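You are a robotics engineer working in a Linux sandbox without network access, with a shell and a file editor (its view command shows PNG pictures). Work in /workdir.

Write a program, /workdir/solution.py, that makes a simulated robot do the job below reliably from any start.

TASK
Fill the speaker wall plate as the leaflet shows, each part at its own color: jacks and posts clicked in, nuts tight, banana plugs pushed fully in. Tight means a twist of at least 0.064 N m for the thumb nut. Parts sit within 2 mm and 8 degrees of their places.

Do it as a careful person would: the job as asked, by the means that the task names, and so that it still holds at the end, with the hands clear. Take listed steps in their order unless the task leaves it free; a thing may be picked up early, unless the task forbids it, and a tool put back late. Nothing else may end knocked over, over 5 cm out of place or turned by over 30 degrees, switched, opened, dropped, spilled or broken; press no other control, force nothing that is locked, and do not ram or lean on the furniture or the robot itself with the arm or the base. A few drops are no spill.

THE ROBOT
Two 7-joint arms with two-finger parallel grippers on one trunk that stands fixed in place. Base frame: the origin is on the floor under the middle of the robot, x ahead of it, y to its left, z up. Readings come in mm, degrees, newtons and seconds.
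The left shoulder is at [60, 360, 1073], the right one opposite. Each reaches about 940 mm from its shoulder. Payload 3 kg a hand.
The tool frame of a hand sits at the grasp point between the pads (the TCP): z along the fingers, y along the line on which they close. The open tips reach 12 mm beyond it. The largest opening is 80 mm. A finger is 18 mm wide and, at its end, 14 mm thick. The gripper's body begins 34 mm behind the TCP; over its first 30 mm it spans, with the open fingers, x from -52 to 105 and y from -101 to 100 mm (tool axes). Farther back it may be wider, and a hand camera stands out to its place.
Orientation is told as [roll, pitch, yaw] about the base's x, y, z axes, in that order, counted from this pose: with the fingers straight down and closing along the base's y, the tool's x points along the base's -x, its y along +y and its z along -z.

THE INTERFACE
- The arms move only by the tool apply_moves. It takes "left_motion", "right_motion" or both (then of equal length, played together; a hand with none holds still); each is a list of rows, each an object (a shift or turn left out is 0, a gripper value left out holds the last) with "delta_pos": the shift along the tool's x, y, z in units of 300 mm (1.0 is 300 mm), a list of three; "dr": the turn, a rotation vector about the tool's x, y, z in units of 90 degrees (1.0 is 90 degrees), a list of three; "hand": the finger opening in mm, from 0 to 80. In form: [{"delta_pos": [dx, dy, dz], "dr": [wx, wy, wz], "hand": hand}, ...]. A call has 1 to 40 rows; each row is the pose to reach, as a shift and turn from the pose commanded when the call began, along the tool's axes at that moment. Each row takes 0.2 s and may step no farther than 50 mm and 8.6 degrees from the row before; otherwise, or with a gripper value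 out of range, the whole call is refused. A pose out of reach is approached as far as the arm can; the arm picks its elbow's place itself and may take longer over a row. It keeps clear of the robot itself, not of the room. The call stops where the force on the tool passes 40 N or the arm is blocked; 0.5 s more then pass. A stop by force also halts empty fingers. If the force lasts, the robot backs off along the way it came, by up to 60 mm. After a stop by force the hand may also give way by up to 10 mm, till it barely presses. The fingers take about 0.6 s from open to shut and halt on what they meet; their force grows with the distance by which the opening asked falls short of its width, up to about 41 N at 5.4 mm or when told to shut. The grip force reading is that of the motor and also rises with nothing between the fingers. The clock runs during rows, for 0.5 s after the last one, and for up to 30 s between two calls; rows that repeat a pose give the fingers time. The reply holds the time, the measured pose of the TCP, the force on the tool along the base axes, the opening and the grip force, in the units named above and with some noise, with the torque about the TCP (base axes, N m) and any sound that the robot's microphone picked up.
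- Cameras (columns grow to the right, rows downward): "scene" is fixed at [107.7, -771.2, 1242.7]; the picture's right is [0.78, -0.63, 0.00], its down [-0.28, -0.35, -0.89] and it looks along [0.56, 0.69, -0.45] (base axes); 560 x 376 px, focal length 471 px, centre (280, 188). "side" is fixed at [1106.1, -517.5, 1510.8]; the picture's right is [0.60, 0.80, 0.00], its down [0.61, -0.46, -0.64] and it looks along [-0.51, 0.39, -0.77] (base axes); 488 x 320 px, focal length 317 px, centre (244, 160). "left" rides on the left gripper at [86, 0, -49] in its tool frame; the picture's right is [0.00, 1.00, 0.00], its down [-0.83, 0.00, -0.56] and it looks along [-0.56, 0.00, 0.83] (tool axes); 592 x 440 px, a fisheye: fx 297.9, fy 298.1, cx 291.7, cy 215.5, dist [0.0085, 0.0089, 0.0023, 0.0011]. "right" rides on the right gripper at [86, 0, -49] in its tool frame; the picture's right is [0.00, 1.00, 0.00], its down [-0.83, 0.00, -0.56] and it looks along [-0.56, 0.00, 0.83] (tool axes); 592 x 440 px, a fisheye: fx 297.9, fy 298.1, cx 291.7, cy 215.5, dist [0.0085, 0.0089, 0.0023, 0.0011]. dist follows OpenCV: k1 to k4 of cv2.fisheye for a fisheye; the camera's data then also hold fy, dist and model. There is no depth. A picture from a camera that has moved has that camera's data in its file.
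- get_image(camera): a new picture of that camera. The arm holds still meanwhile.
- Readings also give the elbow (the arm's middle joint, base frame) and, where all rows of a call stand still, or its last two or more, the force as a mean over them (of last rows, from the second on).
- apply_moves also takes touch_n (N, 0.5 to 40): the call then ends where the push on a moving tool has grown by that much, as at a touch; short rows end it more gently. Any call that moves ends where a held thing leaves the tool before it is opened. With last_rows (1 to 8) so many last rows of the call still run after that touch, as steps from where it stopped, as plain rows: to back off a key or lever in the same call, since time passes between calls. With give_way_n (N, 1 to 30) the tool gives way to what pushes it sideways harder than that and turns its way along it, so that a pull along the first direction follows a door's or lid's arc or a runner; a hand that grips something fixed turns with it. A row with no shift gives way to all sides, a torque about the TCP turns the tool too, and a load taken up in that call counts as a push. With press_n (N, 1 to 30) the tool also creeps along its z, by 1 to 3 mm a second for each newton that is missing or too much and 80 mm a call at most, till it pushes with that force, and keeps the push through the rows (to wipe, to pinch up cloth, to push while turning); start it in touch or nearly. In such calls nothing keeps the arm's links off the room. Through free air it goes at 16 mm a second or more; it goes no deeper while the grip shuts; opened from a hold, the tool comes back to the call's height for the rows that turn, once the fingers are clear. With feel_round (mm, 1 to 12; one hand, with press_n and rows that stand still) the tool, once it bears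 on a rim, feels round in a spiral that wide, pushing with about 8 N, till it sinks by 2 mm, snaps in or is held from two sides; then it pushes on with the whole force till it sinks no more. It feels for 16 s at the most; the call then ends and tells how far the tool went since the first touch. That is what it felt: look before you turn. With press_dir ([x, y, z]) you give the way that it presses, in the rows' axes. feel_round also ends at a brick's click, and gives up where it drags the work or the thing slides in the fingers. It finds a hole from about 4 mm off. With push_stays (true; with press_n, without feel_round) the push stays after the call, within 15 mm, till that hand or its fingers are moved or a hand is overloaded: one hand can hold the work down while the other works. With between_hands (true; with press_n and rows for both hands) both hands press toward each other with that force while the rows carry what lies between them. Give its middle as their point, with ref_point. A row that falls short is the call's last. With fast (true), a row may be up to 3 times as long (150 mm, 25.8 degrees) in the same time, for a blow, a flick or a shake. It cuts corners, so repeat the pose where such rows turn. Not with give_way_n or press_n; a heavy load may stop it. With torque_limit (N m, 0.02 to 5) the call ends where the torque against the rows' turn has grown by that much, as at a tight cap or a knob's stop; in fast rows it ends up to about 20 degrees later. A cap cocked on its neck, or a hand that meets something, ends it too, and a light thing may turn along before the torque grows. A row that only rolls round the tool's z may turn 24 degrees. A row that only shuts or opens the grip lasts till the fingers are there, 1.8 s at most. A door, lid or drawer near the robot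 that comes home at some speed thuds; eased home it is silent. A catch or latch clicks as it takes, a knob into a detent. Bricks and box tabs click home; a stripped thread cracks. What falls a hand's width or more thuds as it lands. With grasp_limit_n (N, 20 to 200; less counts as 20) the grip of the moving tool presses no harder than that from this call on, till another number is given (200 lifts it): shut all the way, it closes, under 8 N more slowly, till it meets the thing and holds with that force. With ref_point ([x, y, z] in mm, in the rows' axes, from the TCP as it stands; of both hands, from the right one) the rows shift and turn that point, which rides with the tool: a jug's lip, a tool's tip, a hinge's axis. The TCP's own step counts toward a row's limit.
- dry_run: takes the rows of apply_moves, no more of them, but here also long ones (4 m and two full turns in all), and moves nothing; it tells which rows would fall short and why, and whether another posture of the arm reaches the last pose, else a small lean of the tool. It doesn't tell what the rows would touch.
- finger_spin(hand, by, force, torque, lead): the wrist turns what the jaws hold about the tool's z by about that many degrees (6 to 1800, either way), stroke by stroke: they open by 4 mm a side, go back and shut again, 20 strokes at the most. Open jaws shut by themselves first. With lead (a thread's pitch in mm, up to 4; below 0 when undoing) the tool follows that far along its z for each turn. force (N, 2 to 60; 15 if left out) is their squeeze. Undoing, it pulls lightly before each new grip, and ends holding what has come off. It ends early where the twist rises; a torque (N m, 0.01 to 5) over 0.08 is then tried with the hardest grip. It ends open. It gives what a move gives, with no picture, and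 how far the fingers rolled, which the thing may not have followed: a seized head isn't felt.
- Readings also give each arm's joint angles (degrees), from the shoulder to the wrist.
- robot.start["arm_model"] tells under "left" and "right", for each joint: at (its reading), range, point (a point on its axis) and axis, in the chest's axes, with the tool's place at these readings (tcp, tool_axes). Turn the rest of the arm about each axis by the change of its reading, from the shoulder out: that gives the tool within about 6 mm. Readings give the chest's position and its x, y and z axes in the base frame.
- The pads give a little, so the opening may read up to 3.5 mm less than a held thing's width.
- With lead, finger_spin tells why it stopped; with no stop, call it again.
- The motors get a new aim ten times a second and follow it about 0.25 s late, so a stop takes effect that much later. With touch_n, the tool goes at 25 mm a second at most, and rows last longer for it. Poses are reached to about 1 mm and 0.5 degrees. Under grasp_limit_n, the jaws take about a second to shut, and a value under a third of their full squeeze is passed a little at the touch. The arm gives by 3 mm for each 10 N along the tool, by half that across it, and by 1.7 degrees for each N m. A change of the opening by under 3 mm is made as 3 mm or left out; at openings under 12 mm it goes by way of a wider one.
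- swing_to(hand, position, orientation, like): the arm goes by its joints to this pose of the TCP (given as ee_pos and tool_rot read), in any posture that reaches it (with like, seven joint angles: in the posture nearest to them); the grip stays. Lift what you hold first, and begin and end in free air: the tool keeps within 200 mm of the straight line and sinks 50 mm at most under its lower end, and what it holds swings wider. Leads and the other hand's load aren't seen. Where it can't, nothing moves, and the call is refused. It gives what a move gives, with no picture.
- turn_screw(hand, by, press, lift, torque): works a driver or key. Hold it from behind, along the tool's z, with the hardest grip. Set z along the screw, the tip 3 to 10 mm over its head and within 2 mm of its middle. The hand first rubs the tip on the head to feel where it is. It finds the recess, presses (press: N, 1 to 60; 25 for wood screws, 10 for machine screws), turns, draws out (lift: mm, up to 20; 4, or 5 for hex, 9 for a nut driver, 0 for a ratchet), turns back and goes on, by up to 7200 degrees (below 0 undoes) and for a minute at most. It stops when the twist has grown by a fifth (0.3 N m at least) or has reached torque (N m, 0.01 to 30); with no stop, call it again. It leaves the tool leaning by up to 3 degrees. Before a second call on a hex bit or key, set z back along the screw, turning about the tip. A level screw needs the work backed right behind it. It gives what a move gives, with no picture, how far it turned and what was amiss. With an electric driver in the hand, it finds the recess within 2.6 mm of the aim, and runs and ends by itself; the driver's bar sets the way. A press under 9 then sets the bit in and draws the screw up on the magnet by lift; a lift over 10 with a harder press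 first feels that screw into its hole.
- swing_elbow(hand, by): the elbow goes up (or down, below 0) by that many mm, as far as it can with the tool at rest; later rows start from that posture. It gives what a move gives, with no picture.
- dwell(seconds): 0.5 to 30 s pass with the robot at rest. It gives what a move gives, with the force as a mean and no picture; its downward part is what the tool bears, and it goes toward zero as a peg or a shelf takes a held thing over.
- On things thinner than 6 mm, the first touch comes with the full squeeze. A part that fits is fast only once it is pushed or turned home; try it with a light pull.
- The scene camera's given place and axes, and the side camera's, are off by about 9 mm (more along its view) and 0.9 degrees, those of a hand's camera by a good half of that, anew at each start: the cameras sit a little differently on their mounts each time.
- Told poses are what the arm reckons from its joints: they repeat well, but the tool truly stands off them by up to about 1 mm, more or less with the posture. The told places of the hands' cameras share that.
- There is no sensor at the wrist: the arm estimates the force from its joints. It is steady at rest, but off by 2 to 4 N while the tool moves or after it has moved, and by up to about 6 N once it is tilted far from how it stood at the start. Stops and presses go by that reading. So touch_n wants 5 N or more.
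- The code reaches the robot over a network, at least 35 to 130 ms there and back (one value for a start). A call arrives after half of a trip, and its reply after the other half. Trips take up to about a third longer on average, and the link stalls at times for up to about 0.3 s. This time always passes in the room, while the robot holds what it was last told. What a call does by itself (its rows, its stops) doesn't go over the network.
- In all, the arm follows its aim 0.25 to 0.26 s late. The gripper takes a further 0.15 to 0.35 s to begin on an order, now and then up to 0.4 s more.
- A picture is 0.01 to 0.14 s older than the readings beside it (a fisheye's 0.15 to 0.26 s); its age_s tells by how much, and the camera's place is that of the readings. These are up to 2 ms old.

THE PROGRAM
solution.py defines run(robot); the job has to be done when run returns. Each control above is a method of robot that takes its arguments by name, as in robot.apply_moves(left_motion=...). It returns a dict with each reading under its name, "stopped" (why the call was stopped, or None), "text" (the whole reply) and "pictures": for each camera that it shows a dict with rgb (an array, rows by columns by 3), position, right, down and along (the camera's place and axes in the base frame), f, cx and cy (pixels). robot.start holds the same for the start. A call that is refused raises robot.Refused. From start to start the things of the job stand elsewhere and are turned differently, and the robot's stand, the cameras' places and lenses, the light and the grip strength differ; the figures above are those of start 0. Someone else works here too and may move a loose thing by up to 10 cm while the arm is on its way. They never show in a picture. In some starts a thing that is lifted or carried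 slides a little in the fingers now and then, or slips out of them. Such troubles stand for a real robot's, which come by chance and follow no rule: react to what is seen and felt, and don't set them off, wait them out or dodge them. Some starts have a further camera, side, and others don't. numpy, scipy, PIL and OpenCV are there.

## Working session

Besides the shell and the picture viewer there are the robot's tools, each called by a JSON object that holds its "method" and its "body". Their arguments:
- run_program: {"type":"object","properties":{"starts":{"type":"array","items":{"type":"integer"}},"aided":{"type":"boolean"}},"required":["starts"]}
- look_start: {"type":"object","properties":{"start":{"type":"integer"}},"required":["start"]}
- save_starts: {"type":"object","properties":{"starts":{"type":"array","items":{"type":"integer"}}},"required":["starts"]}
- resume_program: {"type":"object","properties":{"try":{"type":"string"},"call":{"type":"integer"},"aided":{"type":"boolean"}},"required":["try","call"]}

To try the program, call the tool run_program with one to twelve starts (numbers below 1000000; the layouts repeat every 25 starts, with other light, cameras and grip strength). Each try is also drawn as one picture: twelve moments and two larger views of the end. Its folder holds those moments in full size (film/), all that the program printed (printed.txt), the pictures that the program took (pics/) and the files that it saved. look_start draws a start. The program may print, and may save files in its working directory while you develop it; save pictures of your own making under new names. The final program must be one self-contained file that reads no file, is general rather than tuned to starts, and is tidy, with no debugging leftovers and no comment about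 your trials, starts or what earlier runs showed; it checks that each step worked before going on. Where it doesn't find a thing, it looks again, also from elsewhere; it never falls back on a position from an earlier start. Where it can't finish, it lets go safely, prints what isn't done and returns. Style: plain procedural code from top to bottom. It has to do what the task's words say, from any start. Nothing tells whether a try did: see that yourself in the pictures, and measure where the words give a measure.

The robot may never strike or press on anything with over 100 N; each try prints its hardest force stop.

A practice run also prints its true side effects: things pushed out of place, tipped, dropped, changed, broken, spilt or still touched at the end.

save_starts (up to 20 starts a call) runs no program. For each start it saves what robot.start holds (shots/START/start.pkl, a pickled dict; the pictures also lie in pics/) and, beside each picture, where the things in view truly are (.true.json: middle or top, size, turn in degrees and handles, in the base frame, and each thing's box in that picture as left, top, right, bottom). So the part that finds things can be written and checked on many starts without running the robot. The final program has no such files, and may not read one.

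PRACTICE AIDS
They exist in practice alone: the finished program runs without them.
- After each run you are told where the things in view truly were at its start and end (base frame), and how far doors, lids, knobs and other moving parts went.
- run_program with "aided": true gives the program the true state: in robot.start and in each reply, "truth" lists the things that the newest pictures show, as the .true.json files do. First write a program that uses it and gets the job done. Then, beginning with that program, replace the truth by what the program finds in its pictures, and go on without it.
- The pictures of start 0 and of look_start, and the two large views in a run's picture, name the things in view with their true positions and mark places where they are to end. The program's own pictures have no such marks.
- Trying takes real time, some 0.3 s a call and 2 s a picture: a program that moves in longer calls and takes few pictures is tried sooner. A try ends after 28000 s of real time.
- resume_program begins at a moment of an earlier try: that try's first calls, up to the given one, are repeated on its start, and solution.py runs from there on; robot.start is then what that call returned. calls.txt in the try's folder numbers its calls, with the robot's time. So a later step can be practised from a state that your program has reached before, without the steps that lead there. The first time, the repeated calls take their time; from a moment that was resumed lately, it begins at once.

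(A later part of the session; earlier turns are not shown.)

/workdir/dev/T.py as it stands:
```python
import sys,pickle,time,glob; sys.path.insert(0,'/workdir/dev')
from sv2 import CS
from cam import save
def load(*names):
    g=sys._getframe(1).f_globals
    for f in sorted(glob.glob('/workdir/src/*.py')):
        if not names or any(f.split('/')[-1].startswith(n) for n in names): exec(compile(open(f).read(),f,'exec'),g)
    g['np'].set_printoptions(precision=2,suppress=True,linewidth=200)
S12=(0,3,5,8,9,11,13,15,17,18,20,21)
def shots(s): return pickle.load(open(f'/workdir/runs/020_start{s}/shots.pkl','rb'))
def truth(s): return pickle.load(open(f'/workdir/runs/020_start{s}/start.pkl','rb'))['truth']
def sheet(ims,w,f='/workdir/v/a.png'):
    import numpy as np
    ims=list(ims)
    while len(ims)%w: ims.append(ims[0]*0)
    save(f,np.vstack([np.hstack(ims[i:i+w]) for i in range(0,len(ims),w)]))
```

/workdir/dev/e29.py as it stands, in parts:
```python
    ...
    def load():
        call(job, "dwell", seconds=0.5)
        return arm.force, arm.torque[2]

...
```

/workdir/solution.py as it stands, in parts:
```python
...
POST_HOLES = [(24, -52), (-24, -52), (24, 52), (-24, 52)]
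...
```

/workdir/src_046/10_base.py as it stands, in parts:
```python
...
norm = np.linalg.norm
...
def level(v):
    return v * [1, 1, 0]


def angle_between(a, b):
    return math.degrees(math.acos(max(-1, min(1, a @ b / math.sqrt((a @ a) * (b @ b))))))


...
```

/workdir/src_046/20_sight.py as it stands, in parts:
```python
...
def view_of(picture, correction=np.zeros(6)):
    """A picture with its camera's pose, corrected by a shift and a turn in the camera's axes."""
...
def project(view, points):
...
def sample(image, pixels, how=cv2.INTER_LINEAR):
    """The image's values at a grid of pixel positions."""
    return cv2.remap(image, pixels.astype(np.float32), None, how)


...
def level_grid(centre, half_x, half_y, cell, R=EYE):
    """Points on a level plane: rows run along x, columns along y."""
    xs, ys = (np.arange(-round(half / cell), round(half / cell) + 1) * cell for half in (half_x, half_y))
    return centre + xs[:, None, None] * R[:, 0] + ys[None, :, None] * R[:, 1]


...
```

{"method": "run_program", "body": {"starts": [301,305,316,306,310,313,314,318,319,320,323,324], "aided": false}}

```text
start 301: the program ran to its end; ended at 1725 s after 994 calls; force stops 0; side effects: none; picture: runs/046_start301/film.png
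truly, at the start (base frame, mm): insulating bushing middle [765.0, 46.0, 747.0], turned 106.0 degrees; banana plug middle [760.0, -463.0, 767.0], turned -90.0 degrees; insulating bushing middle [652.0, -77.0, 747.0], turned -30.0 degrees; banana plug middle [760.0, -371.0, 767.0], turned -90.0 degrees; insulating bushing middle [605.0, 28.0, 747.0], turned 152.0 degrees; banana plug middle [760.0, -509.0, 767.0], turned -90.0 degrees; insulating bushing middle [747.0, -324.0, 747.0], turned 17.0 degrees; banana plug middle [760.0, -417.0, 767.0], turned -90.0 degrees; binding post middle [725.0, 37.0, 762.0], turned -90.0 degrees; thumb nut middle [677.0, -432.0, 748.0], turned 105.0 degrees; binding post middle [746.0, 172.0, 749.0], turned 145.0 degrees; thumb nut middle [730.0, -554.0, 748.0], turned -50.0 degrees; binding post middle [726.0, -48.0, 749.0], turned 165.0 degrees; thumb nut middle [668.0, -320.0, 748.0], turned -127.0 degrees; binding post middle [725.0, 83.0, 762.0], turned -90.0 degrees; thumb nut middle [576.0, -456.0, 748.0], turned -19.0 degrees
truly, at the end (base frame, mm): insulating bushing middle [760.0, -242.0, 786.0], turned 106.0 degrees; banana plug middle [712.0, -138.0, 826.0], turned -70.0 degrees; insulating bushing middle [712.0, -138.0, 786.0], turned -14.0 degrees; banana plug middle [711.0, -242.0, 826.0], turned -70.0 degrees; insulating bushing middle [712.0, -242.0, 786.0], turned 134.0 degrees; banana plug middle [760.0, -242.0, 826.0], turned -75.0 degrees; insulating bushing middle [760.0, -138.0, 786.0], turned -61.0 degrees; banana plug middle [761.0, -138.0, 826.0], turned -70.0 degrees; binding post middle [712.0, -138.0, 794.0], turned -104.0 degrees; thumb nut middle [712.0, -138.0, 811.0], turned 126.0 degrees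; binding post middle [711.0, -242.0, 793.0], turned 93.0 degrees; thumb nut middle [711.0, -242.0, 811.0], turned 41.0 degrees; binding post middle [760.0, -242.0, 794.0], turned 90.0 degrees; thumb nut middle [760.0, -242.0, 811.0], turned -156.0 degrees; binding post middle [760.0, -139.0, 793.0], turned -140.0 degrees; thumb nut middle [760.0, -139.0, 811.0], turned -26.0 degrees
the jack is no longer between the fingers
Done: all parts are in and fast.

start 305: the program ran to its end; ended at 1633 s after 896 calls; force stops 0; side effects: none; picture: runs/046_start305/film.png
truly, at the start (base frame, mm): insulating bushing middle [379.0, 109.0, 747.0], turned -168.0 degrees; banana plug middle [560.0, -413.0, 767.0], turned -90.0 degrees; insulating bushing middle [642.0, 186.0, 747.0], turned 23.0 degrees; banana plug middle [560.0, -321.0, 767.0], turned -90.0 degrees; insulating bushing middle [636.0, -149.0, 747.0], turned 49.0 degrees; banana plug middle [560.0, -459.0, 767.0], turned -90.0 degrees; insulating bushing middle [420.0, 37.0, 747.0], turned -167.0 degrees; banana plug middle [560.0, -367.0, 767.0], turned -90.0 degrees; binding post middle [572.0, 81.0, 749.0], turned -87.0 degrees; thumb nut middle [606.0, -341.0, 748.0], turned -125.0 degrees; binding post middle [481.0, 95.0, 749.0], turned -117.0 degrees; thumb nut middle [445.0, -560.0, 748.0], turned 64.0 degrees; binding post middle [525.0, 41.0, 762.0], turned -90.0 degrees; thumb nut middle [506.0, -312.0, 748.0], turned 93.0 degrees; binding post middle [525.0, 133.0, 762.0], turned -90.0 degrees; thumb nut middle [427.0, -413.0, 748.0], turned -11.0 degrees
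truly, at the end (base frame, mm): insulating bushing middle [512.0, -89.0, 786.0], turned 166.0 degrees; banana plug middle [512.0, -193.0, 826.0], turned -70.0 degrees; insulating bushing middle [560.0, -88.0, 786.0], turned -4.0 degrees; banana plug middle [512.0, -88.0, 826.0], turned -65.0 degrees; insulating bushing middle [512.0, -193.0, 786.0], turned 51.0 degrees; banana plug middle [560.0, -89.0, 826.0], turned -70.0 degrees; insulating bushing middle [560.0, -193.0, 786.0], turned 151.0 degrees; banana plug middle [560.0, -194.0, 826.0], turned -70.0 degrees; binding post middle [513.0, -88.0, 793.0], turned -167.0 degrees; thumb nut middle [512.0, -193.0, 811.0], turned -115.0 degrees; binding post middle [512.0, -193.0, 793.0], turned -159.0 degrees; thumb nut middle [513.0, -88.0, 811.0], turned -175.0 degrees; binding post middle [560.0, -194.0, 794.0], turned -119.0 degrees; thumb nut middle [560.0, -194.0, 811.0], turned 92.0 degrees; binding post middle [560.0, -88.0, 793.0], turned -98.0 degrees; thumb nut middle [560.0, -88.0, 811.0], turned 9.0 degrees
the jack stays 16 mm above its place
the jack stays 16 mm above its place
the jack stays 16 mm above its place
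Done: all parts are in and fast.

start 316: the program ran to its end; ended at 1618 s after 907 calls; force stops 0; side effects: none; picture: runs/046_start316/film.png
truly, at the start (base frame, mm): insulating bushing middle [706.0, 1.0, 747.0], turned -146.0 degrees; banana plug middle [710.0, -463.0, 767.0], turned -90.0 degrees; insulating bushing middle [872.0, 81.0, 747.0], turned 171.0 degrees; banana plug middle [710.0, -371.0, 767.0], turned -90.0 degrees; insulating bushing middle [523.0, -229.0, 747.0], turned -64.0 degrees; banana plug middle [710.0, -509.0, 767.0], turned -90.0 degrees; insulating bushing middle [578.0, -151.0, 747.0], turned -4.0 degrees; banana plug middle [710.0, -417.0, 767.0], turned -90.0 degrees; binding post middle [538.0, 14.0, 749.0], turned -93.0 degrees; thumb nut middle [644.0, -434.0, 748.0], turned 167.0 degrees; binding post middle [732.0, 124.0, 749.0], turned 127.0 degrees; thumb nut middle [486.0, -532.0, 748.0], turned 141.0 degrees; binding post middle [694.0, -57.0, 749.0], turned 144.0 degrees; thumb nut middle [556.0, -298.0, 748.0], turned 107.0 degrees; binding post middle [705.0, 73.0, 749.0], turned -117.0 degrees; thumb nut middle [647.0, -335.0, 748.0], turned -70.0 degrees
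truly, at the end (base frame, mm): insulating bushing middle [711.0, -241.0, 786.0], turned -150.0 degrees; banana plug middle [662.0, -138.0, 826.0], turned -70.0 degrees; insulating bushing middle [662.0, -242.0, 786.0], turned -113.0 degrees; banana plug middle [662.0, -242.0, 826.0], turned -70.0 degrees; insulating bushing middle [662.0, -138.0, 786.0], turned -61.0 degrees; banana plug middle [711.0, -241.0, 826.0], turned -75.0 degrees; insulating bushing middle [711.0, -137.0, 786.0], turned 0.0 degrees; banana plug middle [711.0, -138.0, 826.0], turned -70.0 degrees; binding post middle [662.0, -138.0, 793.0], turned -129.0 degrees; thumb nut middle [662.0, -138.0, 811.0], turned -172.0 degrees; binding post middle [662.0, -242.0, 794.0], turned 130.0 degrees; thumb nut middle [662.0, -242.0, 811.0], turned 177.0 degrees; binding post middle [711.0, -137.0, 793.0], turned 106.0 degrees; thumb nut middle [711.0, -137.0, 811.0], turned 108.0 degrees; binding post middle [711.0, -241.0, 793.0], turned 91.0 degrees; thumb nut middle [711.0, -241.0, 811.0], turned -129.0 degrees
the bushing is not where it was
the left hand met something 17 mm before its aim
the fingers closed to 25 mm on a post of 44 mm
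the fingers closed to 26 mm on a post of 42 mm
Done: all parts are in and fast.

start 306: the program ran to its end; ended at 1501 s after 906 calls; force stops 0; side effects: none; picture: runs/046_start306/film.png
truly, at the start (base frame, mm): insulating bushing middle [598.0, -32.0, 747.0], turned 52.0 degrees; banana plug middle [710.0, -363.0, 767.0], turned -90.0 degrees; insulating bushing middle [641.0, 70.0, 747.0], turned 144.0 degrees; banana plug middle [710.0, -271.0, 767.0], turned -90.0 degrees; insulating bushing middle [613.0, -139.0, 747.0], turned -101.0 degrees; banana plug middle [710.0, -409.0, 767.0], turned -90.0 degrees; insulating bushing middle [810.0, -24.0, 747.0], turned 33.0 degrees; banana plug middle [710.0, -317.0, 767.0], turned -90.0 degrees; binding post middle [675.0, 137.0, 762.0], turned -90.0 degrees; thumb nut middle [739.0, -220.0, 748.0], turned -95.0 degrees; binding post middle [714.0, 236.0, 749.0], turned -85.0 degrees; thumb nut middle [682.0, -449.0, 748.0], turned -58.0 degrees; binding post middle [708.0, 90.0, 749.0], turned 75.0 degrees; thumb nut middle [594.0, -194.0, 748.0], turned 91.0 degrees; binding post middle [710.0, 177.0, 749.0], turned 139.0 degrees; thumb nut middle [624.0, -261.0, 748.0], turned -75.0 degrees
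truly, at the end (base frame, mm): insulating bushing middle [662.0, -143.0, 786.0], turned 65.0 degrees; banana plug middle [662.0, -142.0, 826.0], turned -70.0 degrees; insulating bushing middle [710.0, -142.0, 786.0], turned 148.0 degrees; banana plug middle [662.0, -38.0, 826.0], turned -112.0 degrees; insulating bushing middle [710.0, -38.0, 786.0], turned -87.0 degrees; banana plug middle [711.0, -142.0, 826.0], turned -70.0 degrees; insulating bushing middle [662.0, -38.0, 786.0], turned -158.0 degrees; banana plug middle [710.0, -38.0, 826.0], turned -85.0 degrees; binding post middle [662.0, -38.0, 794.0], turned -130.0 degrees; thumb nut middle [662.0, -143.0, 811.0], turned -175.0 degrees; binding post middle [662.0, -143.0, 793.0], turned 100.0 degrees; thumb nut middle [662.0, -38.0, 811.0], turned 52.0 degrees; binding post middle [710.0, -38.0, 794.0], turned -90.0 degrees; thumb nut middle [711.0, -142.0, 811.0], turned 96.0 degrees; binding post middle [711.0, -142.0, 793.0], turned 110.0 degrees; thumb nut middle [710.0, -38.0, 811.0], turned -70.0 degrees
the post is no longer between the fingers
Done: all parts are in and fast.

start 310: the program ran to its end; ended at 1458 s after 841 calls; force stops 0; side effects: none; picture: runs/046_start310/film.png
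truly, at the start (base frame, mm): insulating bushing middle [625.0, -117.0, 747.0], turned -45.0 degrees; banana plug middle [760.0, -463.0, 767.0], turned -90.0 degrees; insulating bushing middle [873.0, 136.0, 747.0], turned -4.0 degrees; banana plug middle [760.0, -371.0, 767.0], turned -90.0 degrees; insulating bushing middle [564.0, -24.0, 747.0], turned 125.0 degrees; banana plug middle [760.0, -509.0, 767.0], turned -90.0 degrees; insulating bushing middle [539.0, -142.0, 747.0], turned 36.0 degrees; banana plug middle [760.0, -417.0, 767.0], turned -90.0 degrees; binding post middle [767.0, -18.0, 749.0], turned 109.0 degrees; thumb nut middle [585.0, -376.0, 748.0], turned 151.0 degrees; binding post middle [765.0, 127.0, 749.0], turned -179.0 degrees; thumb nut middle [618.0, -474.0, 748.0], turned 89.0 degrees; binding post middle [725.0, -9.0, 762.0], turned -90.0 degrees; thumb nut middle [698.0, -446.0, 748.0], turned -157.0 degrees; binding post middle [725.0, 83.0, 762.0], turned -90.0 degrees; thumb nut middle [631.0, -351.0, 748.0], turned -69.0 degrees
truly, at the end (base frame, mm): insulating bushing middle [712.0, -138.0, 786.0], turned -36.0 degrees; banana plug middle [712.0, -138.0, 826.0], turned -70.0 degrees; insulating bushing middle [712.0, -242.0, 786.0], turned -42.0 degrees; banana plug middle [712.0, -242.0, 826.0], turned -70.0 degrees; insulating bushing middle [760.0, -242.0, 786.0], turned 93.0 degrees; banana plug middle [760.0, -242.0, 826.0], turned -90.0 degrees; insulating bushing middle [760.0, -138.0, 786.0], turned 10.0 degrees; banana plug middle [760.0, -137.0, 826.0], turned -70.0 degrees; binding post middle [712.0, -242.0, 794.0], turned 110.0 degrees; thumb nut middle [711.0, -138.0, 811.0], turned 171.0 degrees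; binding post middle [711.0, -138.0, 794.0], turned 110.0 degrees; thumb nut middle [712.0, -242.0, 811.0], turned -121.0 degrees; binding post middle [760.0, -138.0, 793.0], turned -117.0 degrees; thumb nut middle [760.0, -242.0, 811.0], turned 179.0 degrees; binding post middle [760.0, -242.0, 793.0], turned -136.0 degrees; thumb nut middle [760.0, -138.0, 811.0], turned -48.0 degrees
the bushing cannot be put in as it is held
the fingers closed to 0 mm on a nut of 18 mm
the nut is not where it was
Done: all parts are in and fast.

start 313: the program ran to its end; ended at 2129 s after 1190 calls; force stops 0; side effects: none; picture: runs/046_start313/film.png
truly, at the start (base frame, mm): insulating bushing middle [612.0, 106.0, 747.0], turned 167.0 degrees; banana plug middle [510.0, -363.0, 767.0], turned -90.0 degrees; insulating bushing middle [577.0, -76.0, 747.0], turned -5.0 degrees; banana plug middle [510.0, -271.0, 767.0], turned -90.0 degrees; insulating bushing middle [400.0, -61.0, 747.0], turned 79.0 degrees; banana plug middle [510.0, -409.0, 767.0], turned -90.0 degrees; insulating bushing middle [399.0, -15.0, 747.0], turned -42.0 degrees; banana plug middle [510.0, -317.0, 767.0], turned -90.0 degrees; binding post middle [516.0, 146.0, 749.0], turned 67.0 degrees; thumb nut middle [390.0, -206.0, 748.0], turned -116.0 degrees; binding post middle [433.0, 173.0, 749.0], turned -56.0 degrees; thumb nut middle [298.0, -387.0, 748.0], turned 32.0 degrees; binding post middle [512.0, 48.0, 749.0], turned -113.0 degrees; thumb nut middle [329.0, -260.0, 748.0], turned 79.0 degrees; binding post middle [513.0, 191.0, 749.0], turned -131.0 degrees; thumb nut middle [544.0, -342.0, 748.0], turned 67.0 degrees
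truly, at the end (base frame, mm): insulating bushing middle [510.0, -142.0, 786.0], turned 110.0 degrees; banana plug middle [462.0, -143.0, 826.0], turned -70.0 degrees; insulating bushing middle [462.0, -38.0, 786.0], turned -31.0 degrees; banana plug middle [462.0, -39.0, 826.0], turned -50.0 degrees; insulating bushing middle [510.0, -38.0, 786.0], turned 80.0 degrees; banana plug middle [511.0, -142.0, 826.0], turned -85.0 degrees; insulating bushing middle [462.0, -143.0, 786.0], turned -97.0 degrees; banana plug middle [511.0, -38.0, 826.0], turned -65.0 degrees; binding post middle [462.0, -38.0, 794.0], turned -124.0 degrees; thumb nut middle [462.0, -38.0, 811.0], turned -82.0 degrees; binding post middle [463.0, -143.0, 794.0], turned 180.0 degrees; thumb nut middle [463.0, -143.0, 811.0], turned 23.0 degrees; binding post middle [511.0, -38.0, 793.0], turned -169.0 degrees; thumb nut middle [511.0, -38.0, 811.0], turned 67.0 degrees; binding post middle [510.0, -142.0, 793.0], turned 32.0 degrees; thumb nut middle [510.0, -142.0, 811.0], turned 83.0 degrees
the fingers closed to 20 mm on a jack of 15 mm
the jack is not where it was
the bushing is no longer between the fingers
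the right arm did not get to [443. 170. 890.]
the fingers closed to 27 mm on a post of 42 mm
the post is no longer between the fingers
the post is no longer between the fingers
the right hand met something 6 mm before its aim
a post was heard to come loose
Done: all parts are in and fast.

start 314: the program ran to its end; ended at 2020 s after 1139 calls; force stops 0; side effects: none; picture: runs/046_start314/film.png
truly, at the start (base frame, mm): insulating bushing middle [799.0, 208.0, 747.0], turned -47.0 degrees; banana plug middle [710.0, -363.0, 767.0], turned -90.0 degrees; insulating bushing middle [554.0, -64.0, 747.0], turned 122.0 degrees; banana plug middle [710.0, -271.0, 767.0], turned -90.0 degrees; insulating bushing middle [561.0, 5.0, 747.0], turned -166.0 degrees; banana plug middle [710.0, -409.0, 767.0], turned -90.0 degrees; insulating bushing middle [680.0, -222.0, 747.0], turned -139.0 degrees; banana plug middle [710.0, -317.0, 767.0], turned -90.0 degrees; binding post middle [720.0, 135.0, 749.0], turned 84.0 degrees; thumb nut middle [543.0, -172.0, 748.0], turned 87.0 degrees; binding post middle [706.0, 254.0, 749.0], turned -124.0 degrees; thumb nut middle [665.0, -432.0, 748.0], turned -67.0 degrees; binding post middle [714.0, 34.0, 749.0], turned 70.0 degrees; thumb nut middle [672.0, -266.0, 748.0], turned 44.0 degrees; binding post middle [675.0, 183.0, 762.0], turned -90.0 degrees; thumb nut middle [528.0, -346.0, 748.0], turned 115.0 degrees
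truly, at the end (base frame, mm): insulating bushing middle [710.0, -38.0, 786.0], turned 180.0 degrees; banana plug middle [662.0, -142.0, 826.0], turned -70.0 degrees; insulating bushing middle [662.0, -38.0, 786.0], turned -176.0 degrees; banana plug middle [662.0, -38.0, 826.0], turned -85.0 degrees; insulating bushing middle [662.0, -142.0, 786.0], turned 180.0 degrees; banana plug middle [711.0, -38.0, 826.0], turned -70.0 degrees; insulating bushing middle [710.0, -142.0, 786.0], turned 140.0 degrees; banana plug middle [710.0, -142.0, 826.0], turned -85.0 degrees; binding post middle [662.0, -38.0, 793.0], turned -149.0 degrees; thumb nut middle [662.0, -142.0, 811.0], turned 77.0 degrees; binding post middle [662.0, -142.0, 793.0], turned 110.0 degrees; thumb nut middle [662.0, -38.0, 811.0], turned -118.0 degrees; binding post middle [710.0, -142.0, 793.0], turned 10.0 degrees; thumb nut middle [710.0, -38.0, 811.0], turned 60.0 degrees; binding post middle [710.0, -38.0, 794.0], turned -120.0 degrees; thumb nut middle [710.0, -142.0, 811.0], turned 105.0 degrees
the jack is no longer between the fingers
the bushing is no longer between the fingers
the post is not where it was
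Done: all parts are in and fast.

start 318: the program ran to its end; ended at 2144 s after 1123 calls; force stops 12, the hardest at 40 N; side effects: none; picture: runs/046_start318/film.png
truly, at the start (base frame, mm): insulating bushing middle [632.0, 140.0, 747.0], turned -150.0 degrees; banana plug middle [510.0, -463.0, 767.0], turned -90.0 degrees; insulating bushing middle [611.0, 78.0, 747.0], turned 91.0 degrees; banana plug middle [510.0, -371.0, 767.0], turned -90.0 degrees; insulating bushing middle [608.0, -72.0, 747.0], turned 56.0 degrees; banana plug middle [510.0, -509.0, 767.0], turned -90.0 degrees; insulating bushing middle [375.0, -316.0, 747.0], turned 151.0 degrees; banana plug middle [510.0, -417.0, 767.0], turned -90.0 degrees; binding post middle [475.0, 37.0, 762.0], turned -90.0 degrees; thumb nut middle [377.0, -428.0, 748.0], turned -15.0 degrees; binding post middle [442.0, 156.0, 749.0], turned 13.0 degrees; thumb nut middle [556.0, -511.0, 748.0], turned -89.0 degrees; binding post middle [501.0, -9.0, 749.0], turned 97.0 degrees; thumb nut middle [533.0, -325.0, 748.0], turned 28.0 degrees; binding post middle [475.0, 83.0, 762.0], turned -90.0 degrees; thumb nut middle [448.0, -447.0, 748.0], turned -52.0 degrees
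truly, at the end (base frame, mm): insulating bushing middle [511.0, -138.0, 786.0], turned 177.0 degrees; banana plug middle [462.0, -242.0, 826.0], turned -55.0 degrees; insulating bushing middle [510.0, -242.0, 786.0], turned 56.0 degrees; banana plug middle [462.0, -138.0, 826.0], turned -70.0 degrees; insulating bushing middle [462.0, -242.0, 786.0], turned 59.0 degrees; banana plug middle [510.0, -138.0, 826.0], turned -55.0 degrees; insulating bushing middle [462.0, -139.0, 786.0], turned 93.0 degrees; banana plug middle [510.0, -243.0, 826.0], turned -70.0 degrees; binding post middle [462.0, -242.0, 794.0], turned -151.0 degrees; thumb nut middle [462.0, -242.0, 811.0], turned -27.0 degrees; binding post middle [462.0, -138.0, 794.0], turned -24.0 degrees; thumb nut middle [462.0, -138.0, 811.0], turned 159.0 degrees; binding post middle [511.0, -138.0, 794.0], turned 93.0 degrees; thumb nut middle [511.0, -138.0, 811.0], turned -58.0 degrees; binding post middle [510.0, -243.0, 793.0], turned -153.0 degrees; thumb nut middle [510.0, -243.0, 811.0], turned -55.0 degrees
the bushing is not where it was
the bushing is not where it was
the right hand met something 14 mm before its aim
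the bushing is not where it was
the bushing is not where it was
there is no way to take hold of the bushing
a post was heard to come loose
a post was heard to come loose
a post was heard to come loose
the left arm did not get to [ 463. -138.  815.]
a post was heard to come loose
Done: all parts are in and fast.

start 319: the program ran to its end; ended at 1536 s after 871 calls; force stops 0; side effects: none; picture: runs/046_start319/film.png
truly, at the start (base frame, mm): insulating bushing middle [575.0, 3.0, 749.0], turned 84.0 degrees; banana plug middle [710.0, -463.0, 767.0], turned -90.0 degrees; insulating bushing middle [566.0, -64.0, 747.0], turned 179.0 degrees; banana plug middle [710.0, -371.0, 767.0], turned -90.0 degrees; insulating bushing middle [483.0, 37.0, 747.0], turned -137.0 degrees; banana plug middle [710.0, -509.0, 767.0], turned -90.0 degrees; insulating bushing middle [793.0, -174.0, 747.0], turned -24.0 degrees; banana plug middle [710.0, -417.0, 767.0], turned -90.0 degrees; binding post middle [675.0, 37.0, 762.0], turned -90.0 degrees; thumb nut middle [615.0, -417.0, 748.0], turned -97.0 degrees; binding post middle [553.0, 137.0, 749.0], turned -138.0 degrees; thumb nut middle [632.0, -585.0, 748.0], turned 97.0 degrees; binding post middle [717.0, -62.0, 749.0], turned 169.0 degrees; thumb nut middle [580.0, -376.0, 748.0], turned -56.0 degrees; binding post middle [645.0, 91.0, 749.0], turned 110.0 degrees; thumb nut middle [661.0, -438.0, 748.0], turned -92.0 degrees
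truly, at the end (base frame, mm): insulating bushing middle [709.0, -242.0, 786.0], turned 50.0 degrees; banana plug middle [661.0, -242.0, 826.0], turned -70.0 degrees; insulating bushing middle [662.0, -138.0, 786.0], turned 169.0 degrees; banana plug middle [662.0, -138.0, 826.0], turned -70.0 degrees; insulating bushing middle [710.0, -138.0, 786.0], turned -161.0 degrees; banana plug middle [710.0, -242.0, 826.0], turned -55.0 degrees; insulating bushing middle [662.0, -242.0, 786.0], turned -38.0 degrees; banana plug middle [710.0, -138.0, 826.0], turned -70.0 degrees; binding post middle [662.0, -138.0, 794.0], turned -102.0 degrees; thumb nut middle [662.0, -138.0, 811.0], turned -76.0 degrees; binding post middle [662.0, -242.0, 794.0], turned 110.0 degrees; thumb nut middle [662.0, -242.0, 811.0], turned -154.0 degrees; binding post middle [711.0, -138.0, 793.0], turned 110.0 degrees; thumb nut middle [710.0, -242.0, 811.0], turned -37.0 degrees; binding post middle [710.0, -242.0, 794.0], turned 110.0 degrees; thumb nut middle [711.0, -138.0, 811.0], turned -71.0 degrees
Done: all parts are in and fast.

start 320: the program ran to its end; ended at 1553 s after 925 calls; force stops 0; side effects: none; picture: runs/046_start320/film.png
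truly, at the start (base frame, mm): insulating bushing middle [387.0, 2.0, 747.0], turned -88.0 degrees; banana plug middle [560.0, -413.0, 767.0], turned -90.0 degrees; insulating bushing middle [482.0, 99.0, 747.0], turned 19.0 degrees; banana plug middle [560.0, -321.0, 767.0], turned -90.0 degrees; insulating bushing middle [635.0, 126.0, 747.0], turned 0.0 degrees; banana plug middle [560.0, -459.0, 767.0], turned -90.0 degrees; insulating bushing middle [623.0, -64.0, 747.0], turned 143.0 degrees; banana plug middle [560.0, -367.0, 767.0], turned -90.0 degrees; binding post middle [477.0, 45.0, 749.0], turned -85.0 degrees; thumb nut middle [522.0, -301.0, 748.0], turned 79.0 degrees; binding post middle [619.0, 190.0, 749.0], turned 37.0 degrees; thumb nut middle [389.0, -420.0, 748.0], turned -52.0 degrees; binding post middle [559.0, 21.0, 749.0], turned 35.0 degrees; thumb nut middle [505.0, -369.0, 748.0], turned -134.0 degrees; binding post middle [525.0, 133.0, 762.0], turned -90.0 degrees; thumb nut middle [365.0, -354.0, 748.0], turned -144.0 degrees
truly, at the end (base frame, mm): insulating bushing middle [512.0, -88.0, 786.0], turned -83.0 degrees; banana plug middle [512.0, -88.0, 826.0], turned -50.0 degrees; insulating bushing middle [559.0, -192.0, 786.0], turned -25.0 degrees; banana plug middle [512.0, -193.0, 826.0], turned -85.0 degrees; insulating bushing middle [560.0, -88.0, 786.0], turned -30.0 degrees; banana plug middle [561.0, -88.0, 826.0], turned -55.0 degrees; insulating bushing middle [512.0, -192.0, 786.0], turned 164.0 degrees; banana plug middle [560.0, -192.0, 826.0], turned -70.0 degrees; binding post middle [512.0, -88.0, 794.0], turned -130.0 degrees; thumb nut middle [512.0, -88.0, 811.0], turned 162.0 degrees; binding post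 middle [512.0, -192.0, 793.0], turned 105.0 degrees; thumb nut middle [512.0, -192.0, 811.0], turned -18.0 degrees; binding post middle [559.0, -193.0, 794.0], turned 108.0 degrees; thumb nut middle [560.0, -88.0, 811.0], turned -114.0 degrees; binding post middle [560.0, -88.0, 794.0], turned -84.0 degrees; thumb nut middle [559.0, -193.0, 811.0], turned -127.0 degrees
the jack is no longer between the fingers
the left arm did not get to [560. -89. 844.]
Done: all parts are in and fast.

start 323: the program ran to its end; ended at 1783 s after 1031 calls; force stops 0; side effects: none; picture: runs/046_start323/film.png
truly, at the start (base frame, mm): insulating bushing middle [715.0, 57.0, 747.0], turned -118.0 degrees; banana plug middle [710.0, -463.0, 767.0], turned -90.0 degrees; insulating bushing middle [628.0, 93.0, 747.0], turned -120.0 degrees; banana plug middle [710.0, -371.0, 767.0], turned -90.0 degrees; insulating bushing middle [565.0, -105.0, 747.0], turned 53.0 degrees; banana plug middle [710.0, -509.0, 767.0], turned -90.0 degrees; insulating bushing middle [494.0, -345.0, 747.0], turned 89.0 degrees; banana plug middle [710.0, -417.0, 767.0], turned -90.0 degrees; binding post middle [675.0, 37.0, 762.0], turned -90.0 degrees; thumb nut middle [664.0, -403.0, 748.0], turned -61.0 degrees; binding post middle [716.0, 127.0, 749.0], turned -146.0 degrees; thumb nut middle [546.0, -421.0, 748.0], turned 50.0 degrees; binding post middle [667.0, -48.0, 749.0], turned 146.0 degrees; thumb nut middle [681.0, -326.0, 748.0], turned 38.0 degrees; binding post middle [546.0, -19.0, 749.0], turned -86.0 degrees; thumb nut middle [601.0, -346.0, 748.0], turned 31.0 degrees
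truly, at the end (base frame, mm): insulating bushing middle [662.0, -242.0, 786.0], turned -104.0 degrees; banana plug middle [662.0, -242.0, 826.0], turned -130.0 degrees; insulating bushing middle [710.0, -242.0, 786.0], turned -125.0 degrees; banana plug middle [662.0, -138.0, 826.0], turned -65.0 degrees; insulating bushing middle [710.0, -138.0, 786.0], turned 57.0 degrees; banana plug middle [710.0, -242.0, 826.0], turned -55.0 degrees; insulating bushing middle [662.0, -138.0, 786.0], turned 100.0 degrees; banana plug middle [709.0, -138.0, 826.0], turned -65.0 degrees; binding post middle [662.0, -138.0, 793.0], turned -114.0 degrees; thumb nut middle [662.0, -138.0, 811.0], turned -41.0 degrees; binding post middle [662.0, -242.0, 794.0], turned 40.0 degrees; thumb nut middle [662.0, -242.0, 811.0], turned 44.0 degrees; binding post middle [710.0, -242.0, 793.0], turned 93.0 degrees; thumb nut middle [710.0, -242.0, 811.0], turned -49.0 degrees; binding post middle [710.0, -138.0, 793.0], turned 109.0 degrees; thumb nut middle [710.0, -138.0, 811.0], turned 51.0 degrees
the fingers closed to 0 mm on a jack of 15 mm
the jack is not where it was
the plug is not where it was
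the plug is not where it was
the plug is not where it was
the plug is not where it was
Done: all parts are in and fast.

start 324: the program ran to its end; ended at 1576 s after 879 calls; force stops 0; side effects: none; picture: runs/046_start324/film.png
truly, at the start (base frame, mm): insulating bushing middle [580.0, 62.0, 747.0], turned -121.0 degrees; banana plug middle [660.0, -463.0, 767.0], turned -90.0 degrees; insulating bushing middle [539.0, -115.0, 747.0], turned 76.0 degrees; banana plug middle [660.0, -371.0, 767.0], turned -90.0 degrees; insulating bushing middle [667.0, 55.0, 747.0], turned -101.0 degrees; banana plug middle [660.0, -509.0, 767.0], turned -90.0 degrees; insulating bushing middle [546.0, -287.0, 747.0], turned -3.0 degrees; banana plug middle [660.0, -417.0, 767.0], turned -90.0 degrees; binding post middle [625.0, 37.0, 762.0], turned -90.0 degrees; thumb nut middle [619.0, -323.0, 748.0], turned -83.0 degrees; binding post middle [625.0, 129.0, 762.0], turned -90.0 degrees; thumb nut middle [699.0, -469.0, 748.0], turned -32.0 degrees; binding post middle [655.0, -7.0, 749.0], turned -107.0 degrees; thumb nut middle [531.0, -225.0, 748.0], turned 134.0 degrees; binding post middle [673.0, 99.0, 749.0], turned -94.0 degrees; thumb nut middle [615.0, -391.0, 748.0], turned 110.0 degrees
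truly, at the end (base frame, mm): insulating bushing middle [612.0, -138.0, 786.0], turned -160.0 degrees; banana plug middle [612.0, -242.0, 826.0], turned -70.0 degrees; insulating bushing middle [612.0, -242.0, 786.0], turned 82.0 degrees; banana plug middle [612.0, -138.0, 826.0], turned -70.0 degrees; insulating bushing middle [660.0, -242.0, 786.0], turned -62.0 degrees; banana plug middle [660.0, -242.0, 826.0], turned -55.0 degrees; insulating bushing middle [660.0, -138.0, 786.0], turned 17.0 degrees; banana plug middle [660.0, -138.0, 826.0], turned -70.0 degrees; binding post middle [612.0, -138.0, 793.0], turned -102.0 degrees; thumb nut middle [612.0, -242.0, 811.0], turned -154.0 degrees; binding post middle [612.0, -242.0, 794.0], turned -115.0 degrees; thumb nut middle [612.0, -138.0, 811.0], turned -5.0 degrees; binding post middle [660.0, -242.0, 793.0], turned 112.0 degrees; thumb nut middle [660.0, -138.0, 811.0], turned 139.0 degrees; binding post middle [660.0, -138.0, 793.0], turned 111.0 degrees; thumb nut middle [660.0, -242.0, 811.0], turned 131.0 degrees
the fingers closed to 20 mm on a jack of 16 mm
Done: all parts are in and fast.
```

```bash
cd /workdir/runs; ls 046_start305 046_start305/film; ls 046_start305/pics | tail -6; cat 046_start305/pics/$(ls 046_start305/pics | grep json | tail -1); tail -5 046_start305/calls.txt | cut -c1-300; python3 -c "
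from PIL import Image
print(Image.open('046_start305/film.png').size, Image.open('046_start305/film/'+sorted(__import__('os').listdir('046_start305/film'))[-1]).size)"
```

```text
046_start305:
calls.txt
film
film.png
pics
printed.txt
solution.py

046_start305/film:
00_0s.png
01_54s.png
02_118s.png
03_181s.png
04_259s.png
05_408s.png
06_562s.png
07_811s.png
08_949s.png
09_1177s.png
10_1375s.png
11_1633s.png
931_right.json
931_right.png
941_right.json
941_right.png
951_right.json
951_right.png
{"position": [437.0, -130.4, 939.3], "right": [-0.4986, 0.8668, -0.0027], "down": [0.7154, 0.4132, 0.5635], "along": [0.4895, 0.279, -0.8262], "f": 297.9, "cx": 291.7, "cy": 215.5, "fy": 298.1, "dist": [0.0085, 0.0089, 0.0023, 0.0011], "model": "fisheye", "age_s": 0.203}892 1622.5 s apply_moves
893 1623.4 s apply_moves
894 1627.7 s apply_moves
895 1628.9 s apply_moves
896 1632.5 s apply_moves
(1280, 1000) (640, 400)
```

View /workdir/runs/046_start318/film.png

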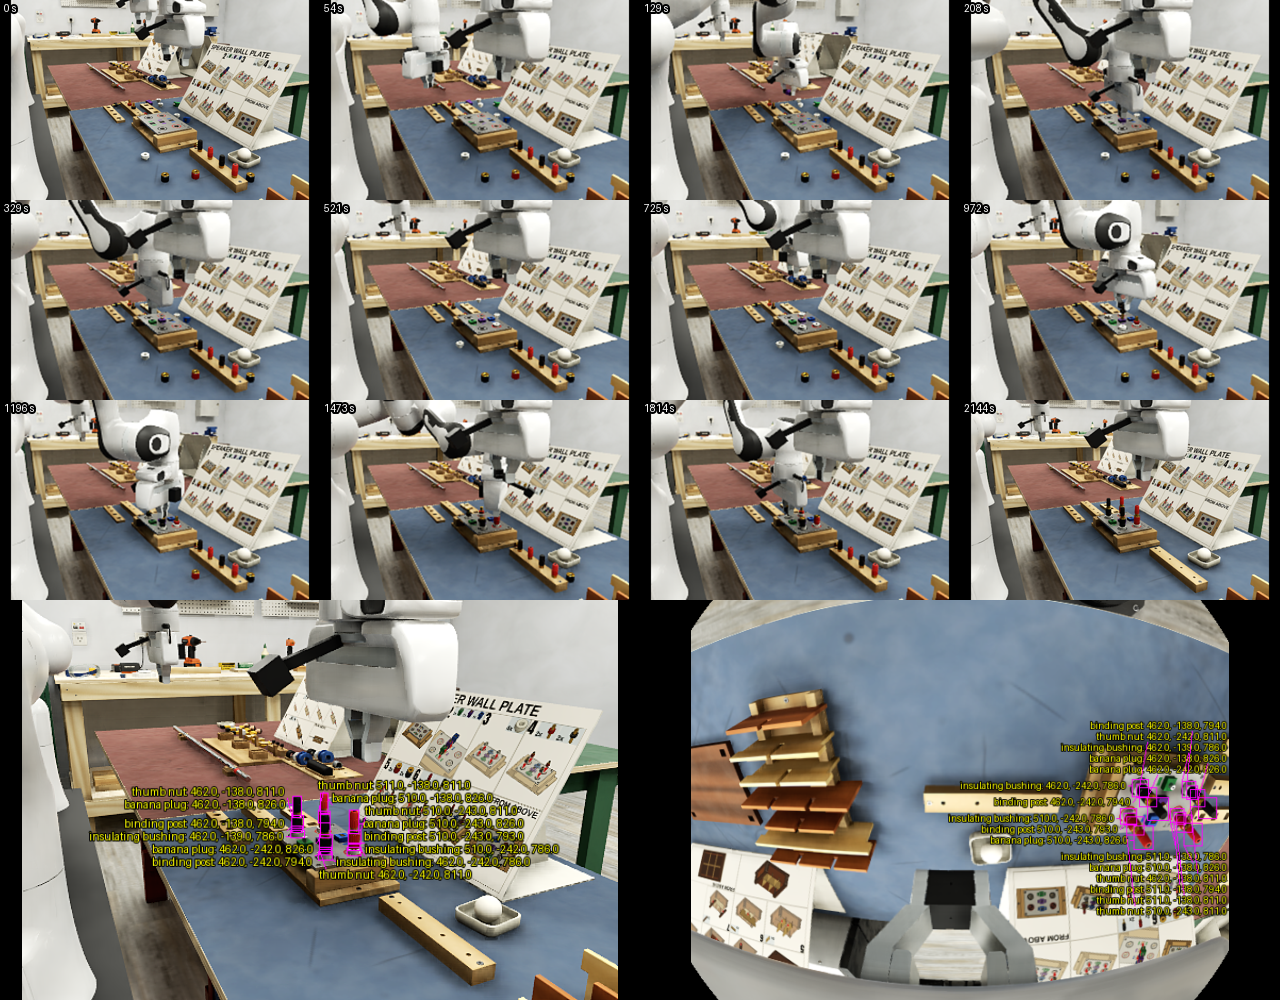

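```bash
cd /workdir/dev && cat > z9.py <<'EOF'
from V import *
import os,json
from PIL import Image
C={301:(736,-190),305:(536,-140),316:(686,-190),306:(686,-90),310:(736,-190),313:(486,-90),314:(686,-90),318:(486,-190),319:(686,-190),320:(536,-140),323:(686,-190),324:(636,-190)}
def pic(f):
    d=json.load(open(f[:-4]+'.json')); d['rgb']=np.array(Image.open(f).convert('RGB')); return view_of(d)
def top(v,c,z):
    g=level_grid(np.array([*c,740+z]),66,92,0.56)[::-1,::-1]
    return sample(v.rgb,project(v,g))
for name,group in (('m1',list(C)[:6]),('m2',list(C)[6:])):
    ims=[]
    for s in group:
        D=f'/workdir/runs/046_start{s}'
        fs=sorted((f for f in glob.glob(D+'/pics/*.png') if 'left' in f or 'right' in f),key=lambda f:int(os.path.basename(f).split('_')[0]))
        vs=[pic(f) for f in fs]
        c=np.array([*C[s],790.])
        over=[v for v in vs if norm(level(v.eye-c))<150 and angle_between(v.axes[:,2],c-v.eye)<35]
        a=top(over[-1],C[s],60); b=top(over[-13],C[s],55)
        e=np.array(Image.open(sorted(glob.glob(D+'/film/*.png'))[-1]).convert('RGB'))
        sc=pic(sorted(glob.glob(D+'/pics/*scene.png'))[0])
        u=project(sc,c+5*Z)*e.shape[0]/sc.rgb.shape[0]+[(e.shape[1]-sc.rgb.shape[1]*e.shape[0]/sc.rgb.shape[0])/2,0]
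        k=2.2; M=np.array([[k,0,a.shape[1]/2-k*u[0]],[0,k,a.shape[0]/2-k*u[1]]])
        e=cv2.warpAffine(e,M,a.shape[1::-1],flags=cv2.INTER_CUBIC)
        cv2.putText(b,str(s),(4,18),0,0.6,(255,0,255),2)
        ims+=[b,a,e]
    sheet(ims,3,f'/workdir/v/{name}.png')
EOF
python3 z9.py; grep -n -i "stop\|force" ../runs/046_start318/calls.txt | head -30; cat ../runs/046_start318/printed.txt
```

```text
the bushing is not where it was
the bushing is not where it was
the right hand met something 14 mm before its aim
the bushing is not where it was
the bushing is not where it was
there is no way to take hold of the bushing
a post was heard to come loose
a post was heard to come loose
a post was heard to come loose
the left arm did not get to [ 463. -138.  815.]
a post was heard to come loose
Done: all parts are in and fast.
```

View /workdir/v/m1.png

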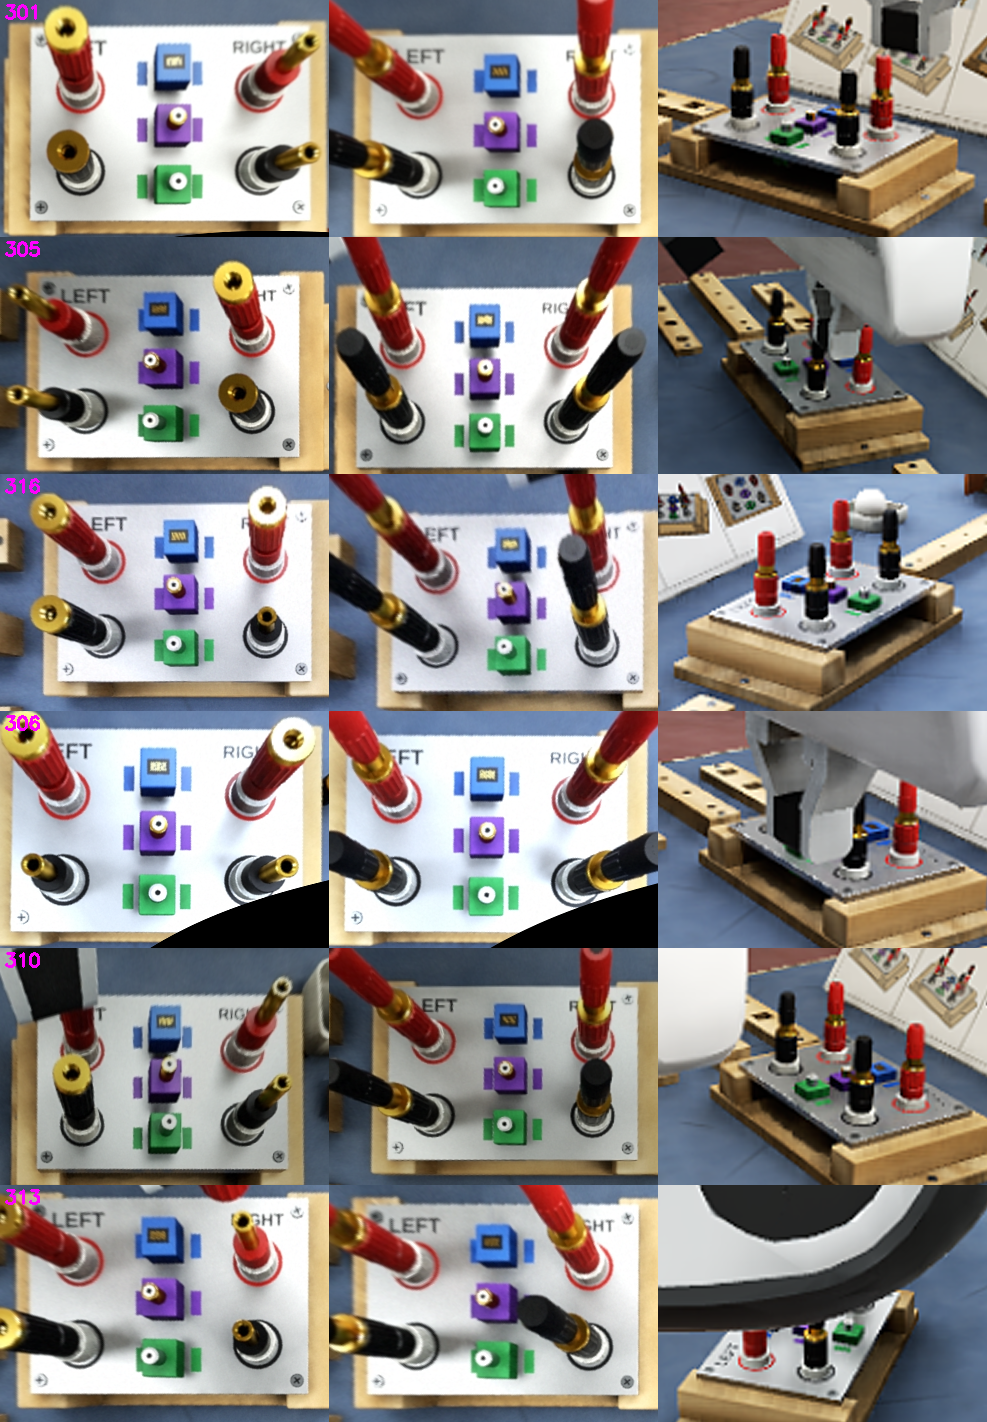

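View /workdir/v/m2.png

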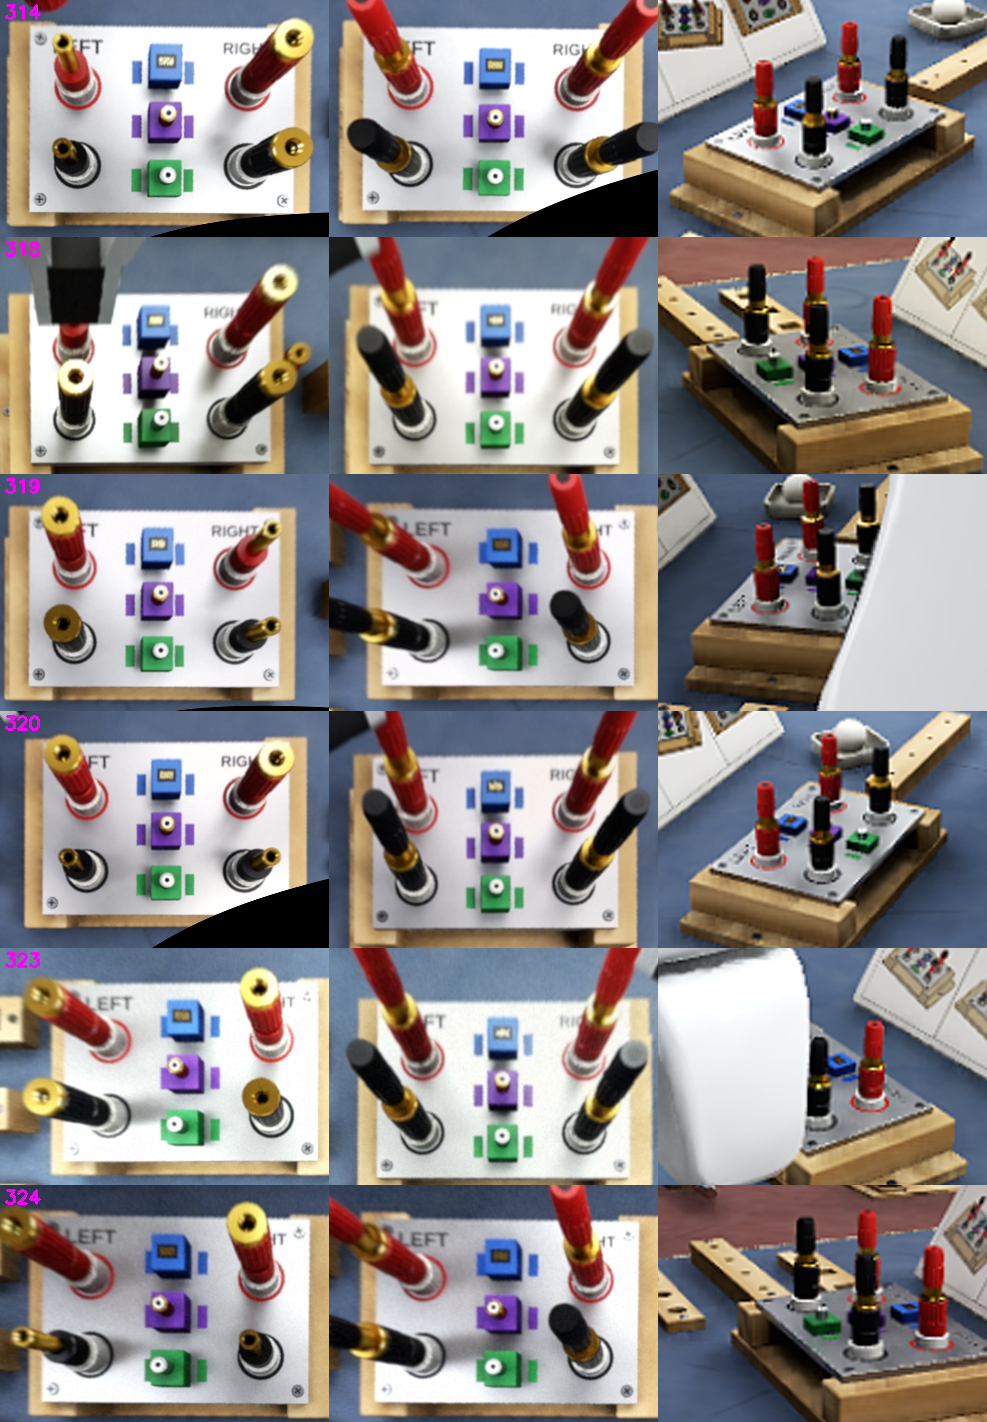

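```bash
cd /workdir/dev && cat > z10.py <<'EOF'
from V import *
import os,json
from PIL import Image
C={0:(736,-190),1:(736,-190),10:(736,-190),2:(636,-190),24:(636,-190),3:(736,-90),4:(686,-90),6:(686,-90),14:(686,-90),5:(536,-140),7:(536,-140),20:(536,-140),8:(486,-90),12:(486,-90),13:(486,-90),9:(636,-140),11:(636,-240),15:(736,-40),16:(686,-190),19:(686,-190),22:(686,-190),23:(686,-190),17:(586,-90),18:(486,-190),21:(636,-90)}
off={};tilt={}
for D in sorted(glob.glob('/workdir/runs/0[34][0-9]_start*')):
    if D.split('/')[-1][:3] not in('039','040','042','045') or 'END []' not in open(D+'/log.txt').read(): continue
    s=int(D.split('start')[1]); t=pickle.load(open(sorted(glob.glob(D+'/v*.pkl'))[-1],'rb'))['truth']
    H=np.array(POST_HOLES)+C[s%25]
    for e in t:
        c=np.array(e['centre'])
        d=norm(H-c[:2],axis=1).min()
        if d<8: off.setdefault(e['name'],[]).append(d); tilt.setdefault(e['name'],[]).append(e['tilt'])
for k in off: print(k,len(off[k]),'offset pct50/90/99/max',np.percentile(off[k],[50,90,99,100]),'tilt max',max(tilt[k]))
print(e)
EOF
python3 z10.py; grep -rl "\"centre\"\|\"middle\"" /workdir/runs/046_start305 | head; cmp /workdir/solution.py /workdir/runs/046_start305/solution.py && echo same file
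```

```text
insulating bushing 144 offset pct50/90/99/max [0.   1.   1.41 1.41] tilt max 0
banana plug 144 offset pct50/90/99/max [0.   1.   1.41 1.41] tilt max 0
binding post 144 offset pct50/90/99/max [0.   1.   1.41 1.41] tilt max 0
thumb nut 144 offset pct50/90/99/max [0.   1.   1.41 1.41] tilt max 0
{'name': 'thumb nut', 'centre': [660.0, -142.0, 811.0], 'size': [17.0, 17.0, 17.0], 'yaw': -49.0, 'tilt': 0, 'foot_top_z': [802.0, 819.0]}
/workdir/runs/046_start305/solution.py
same file
```

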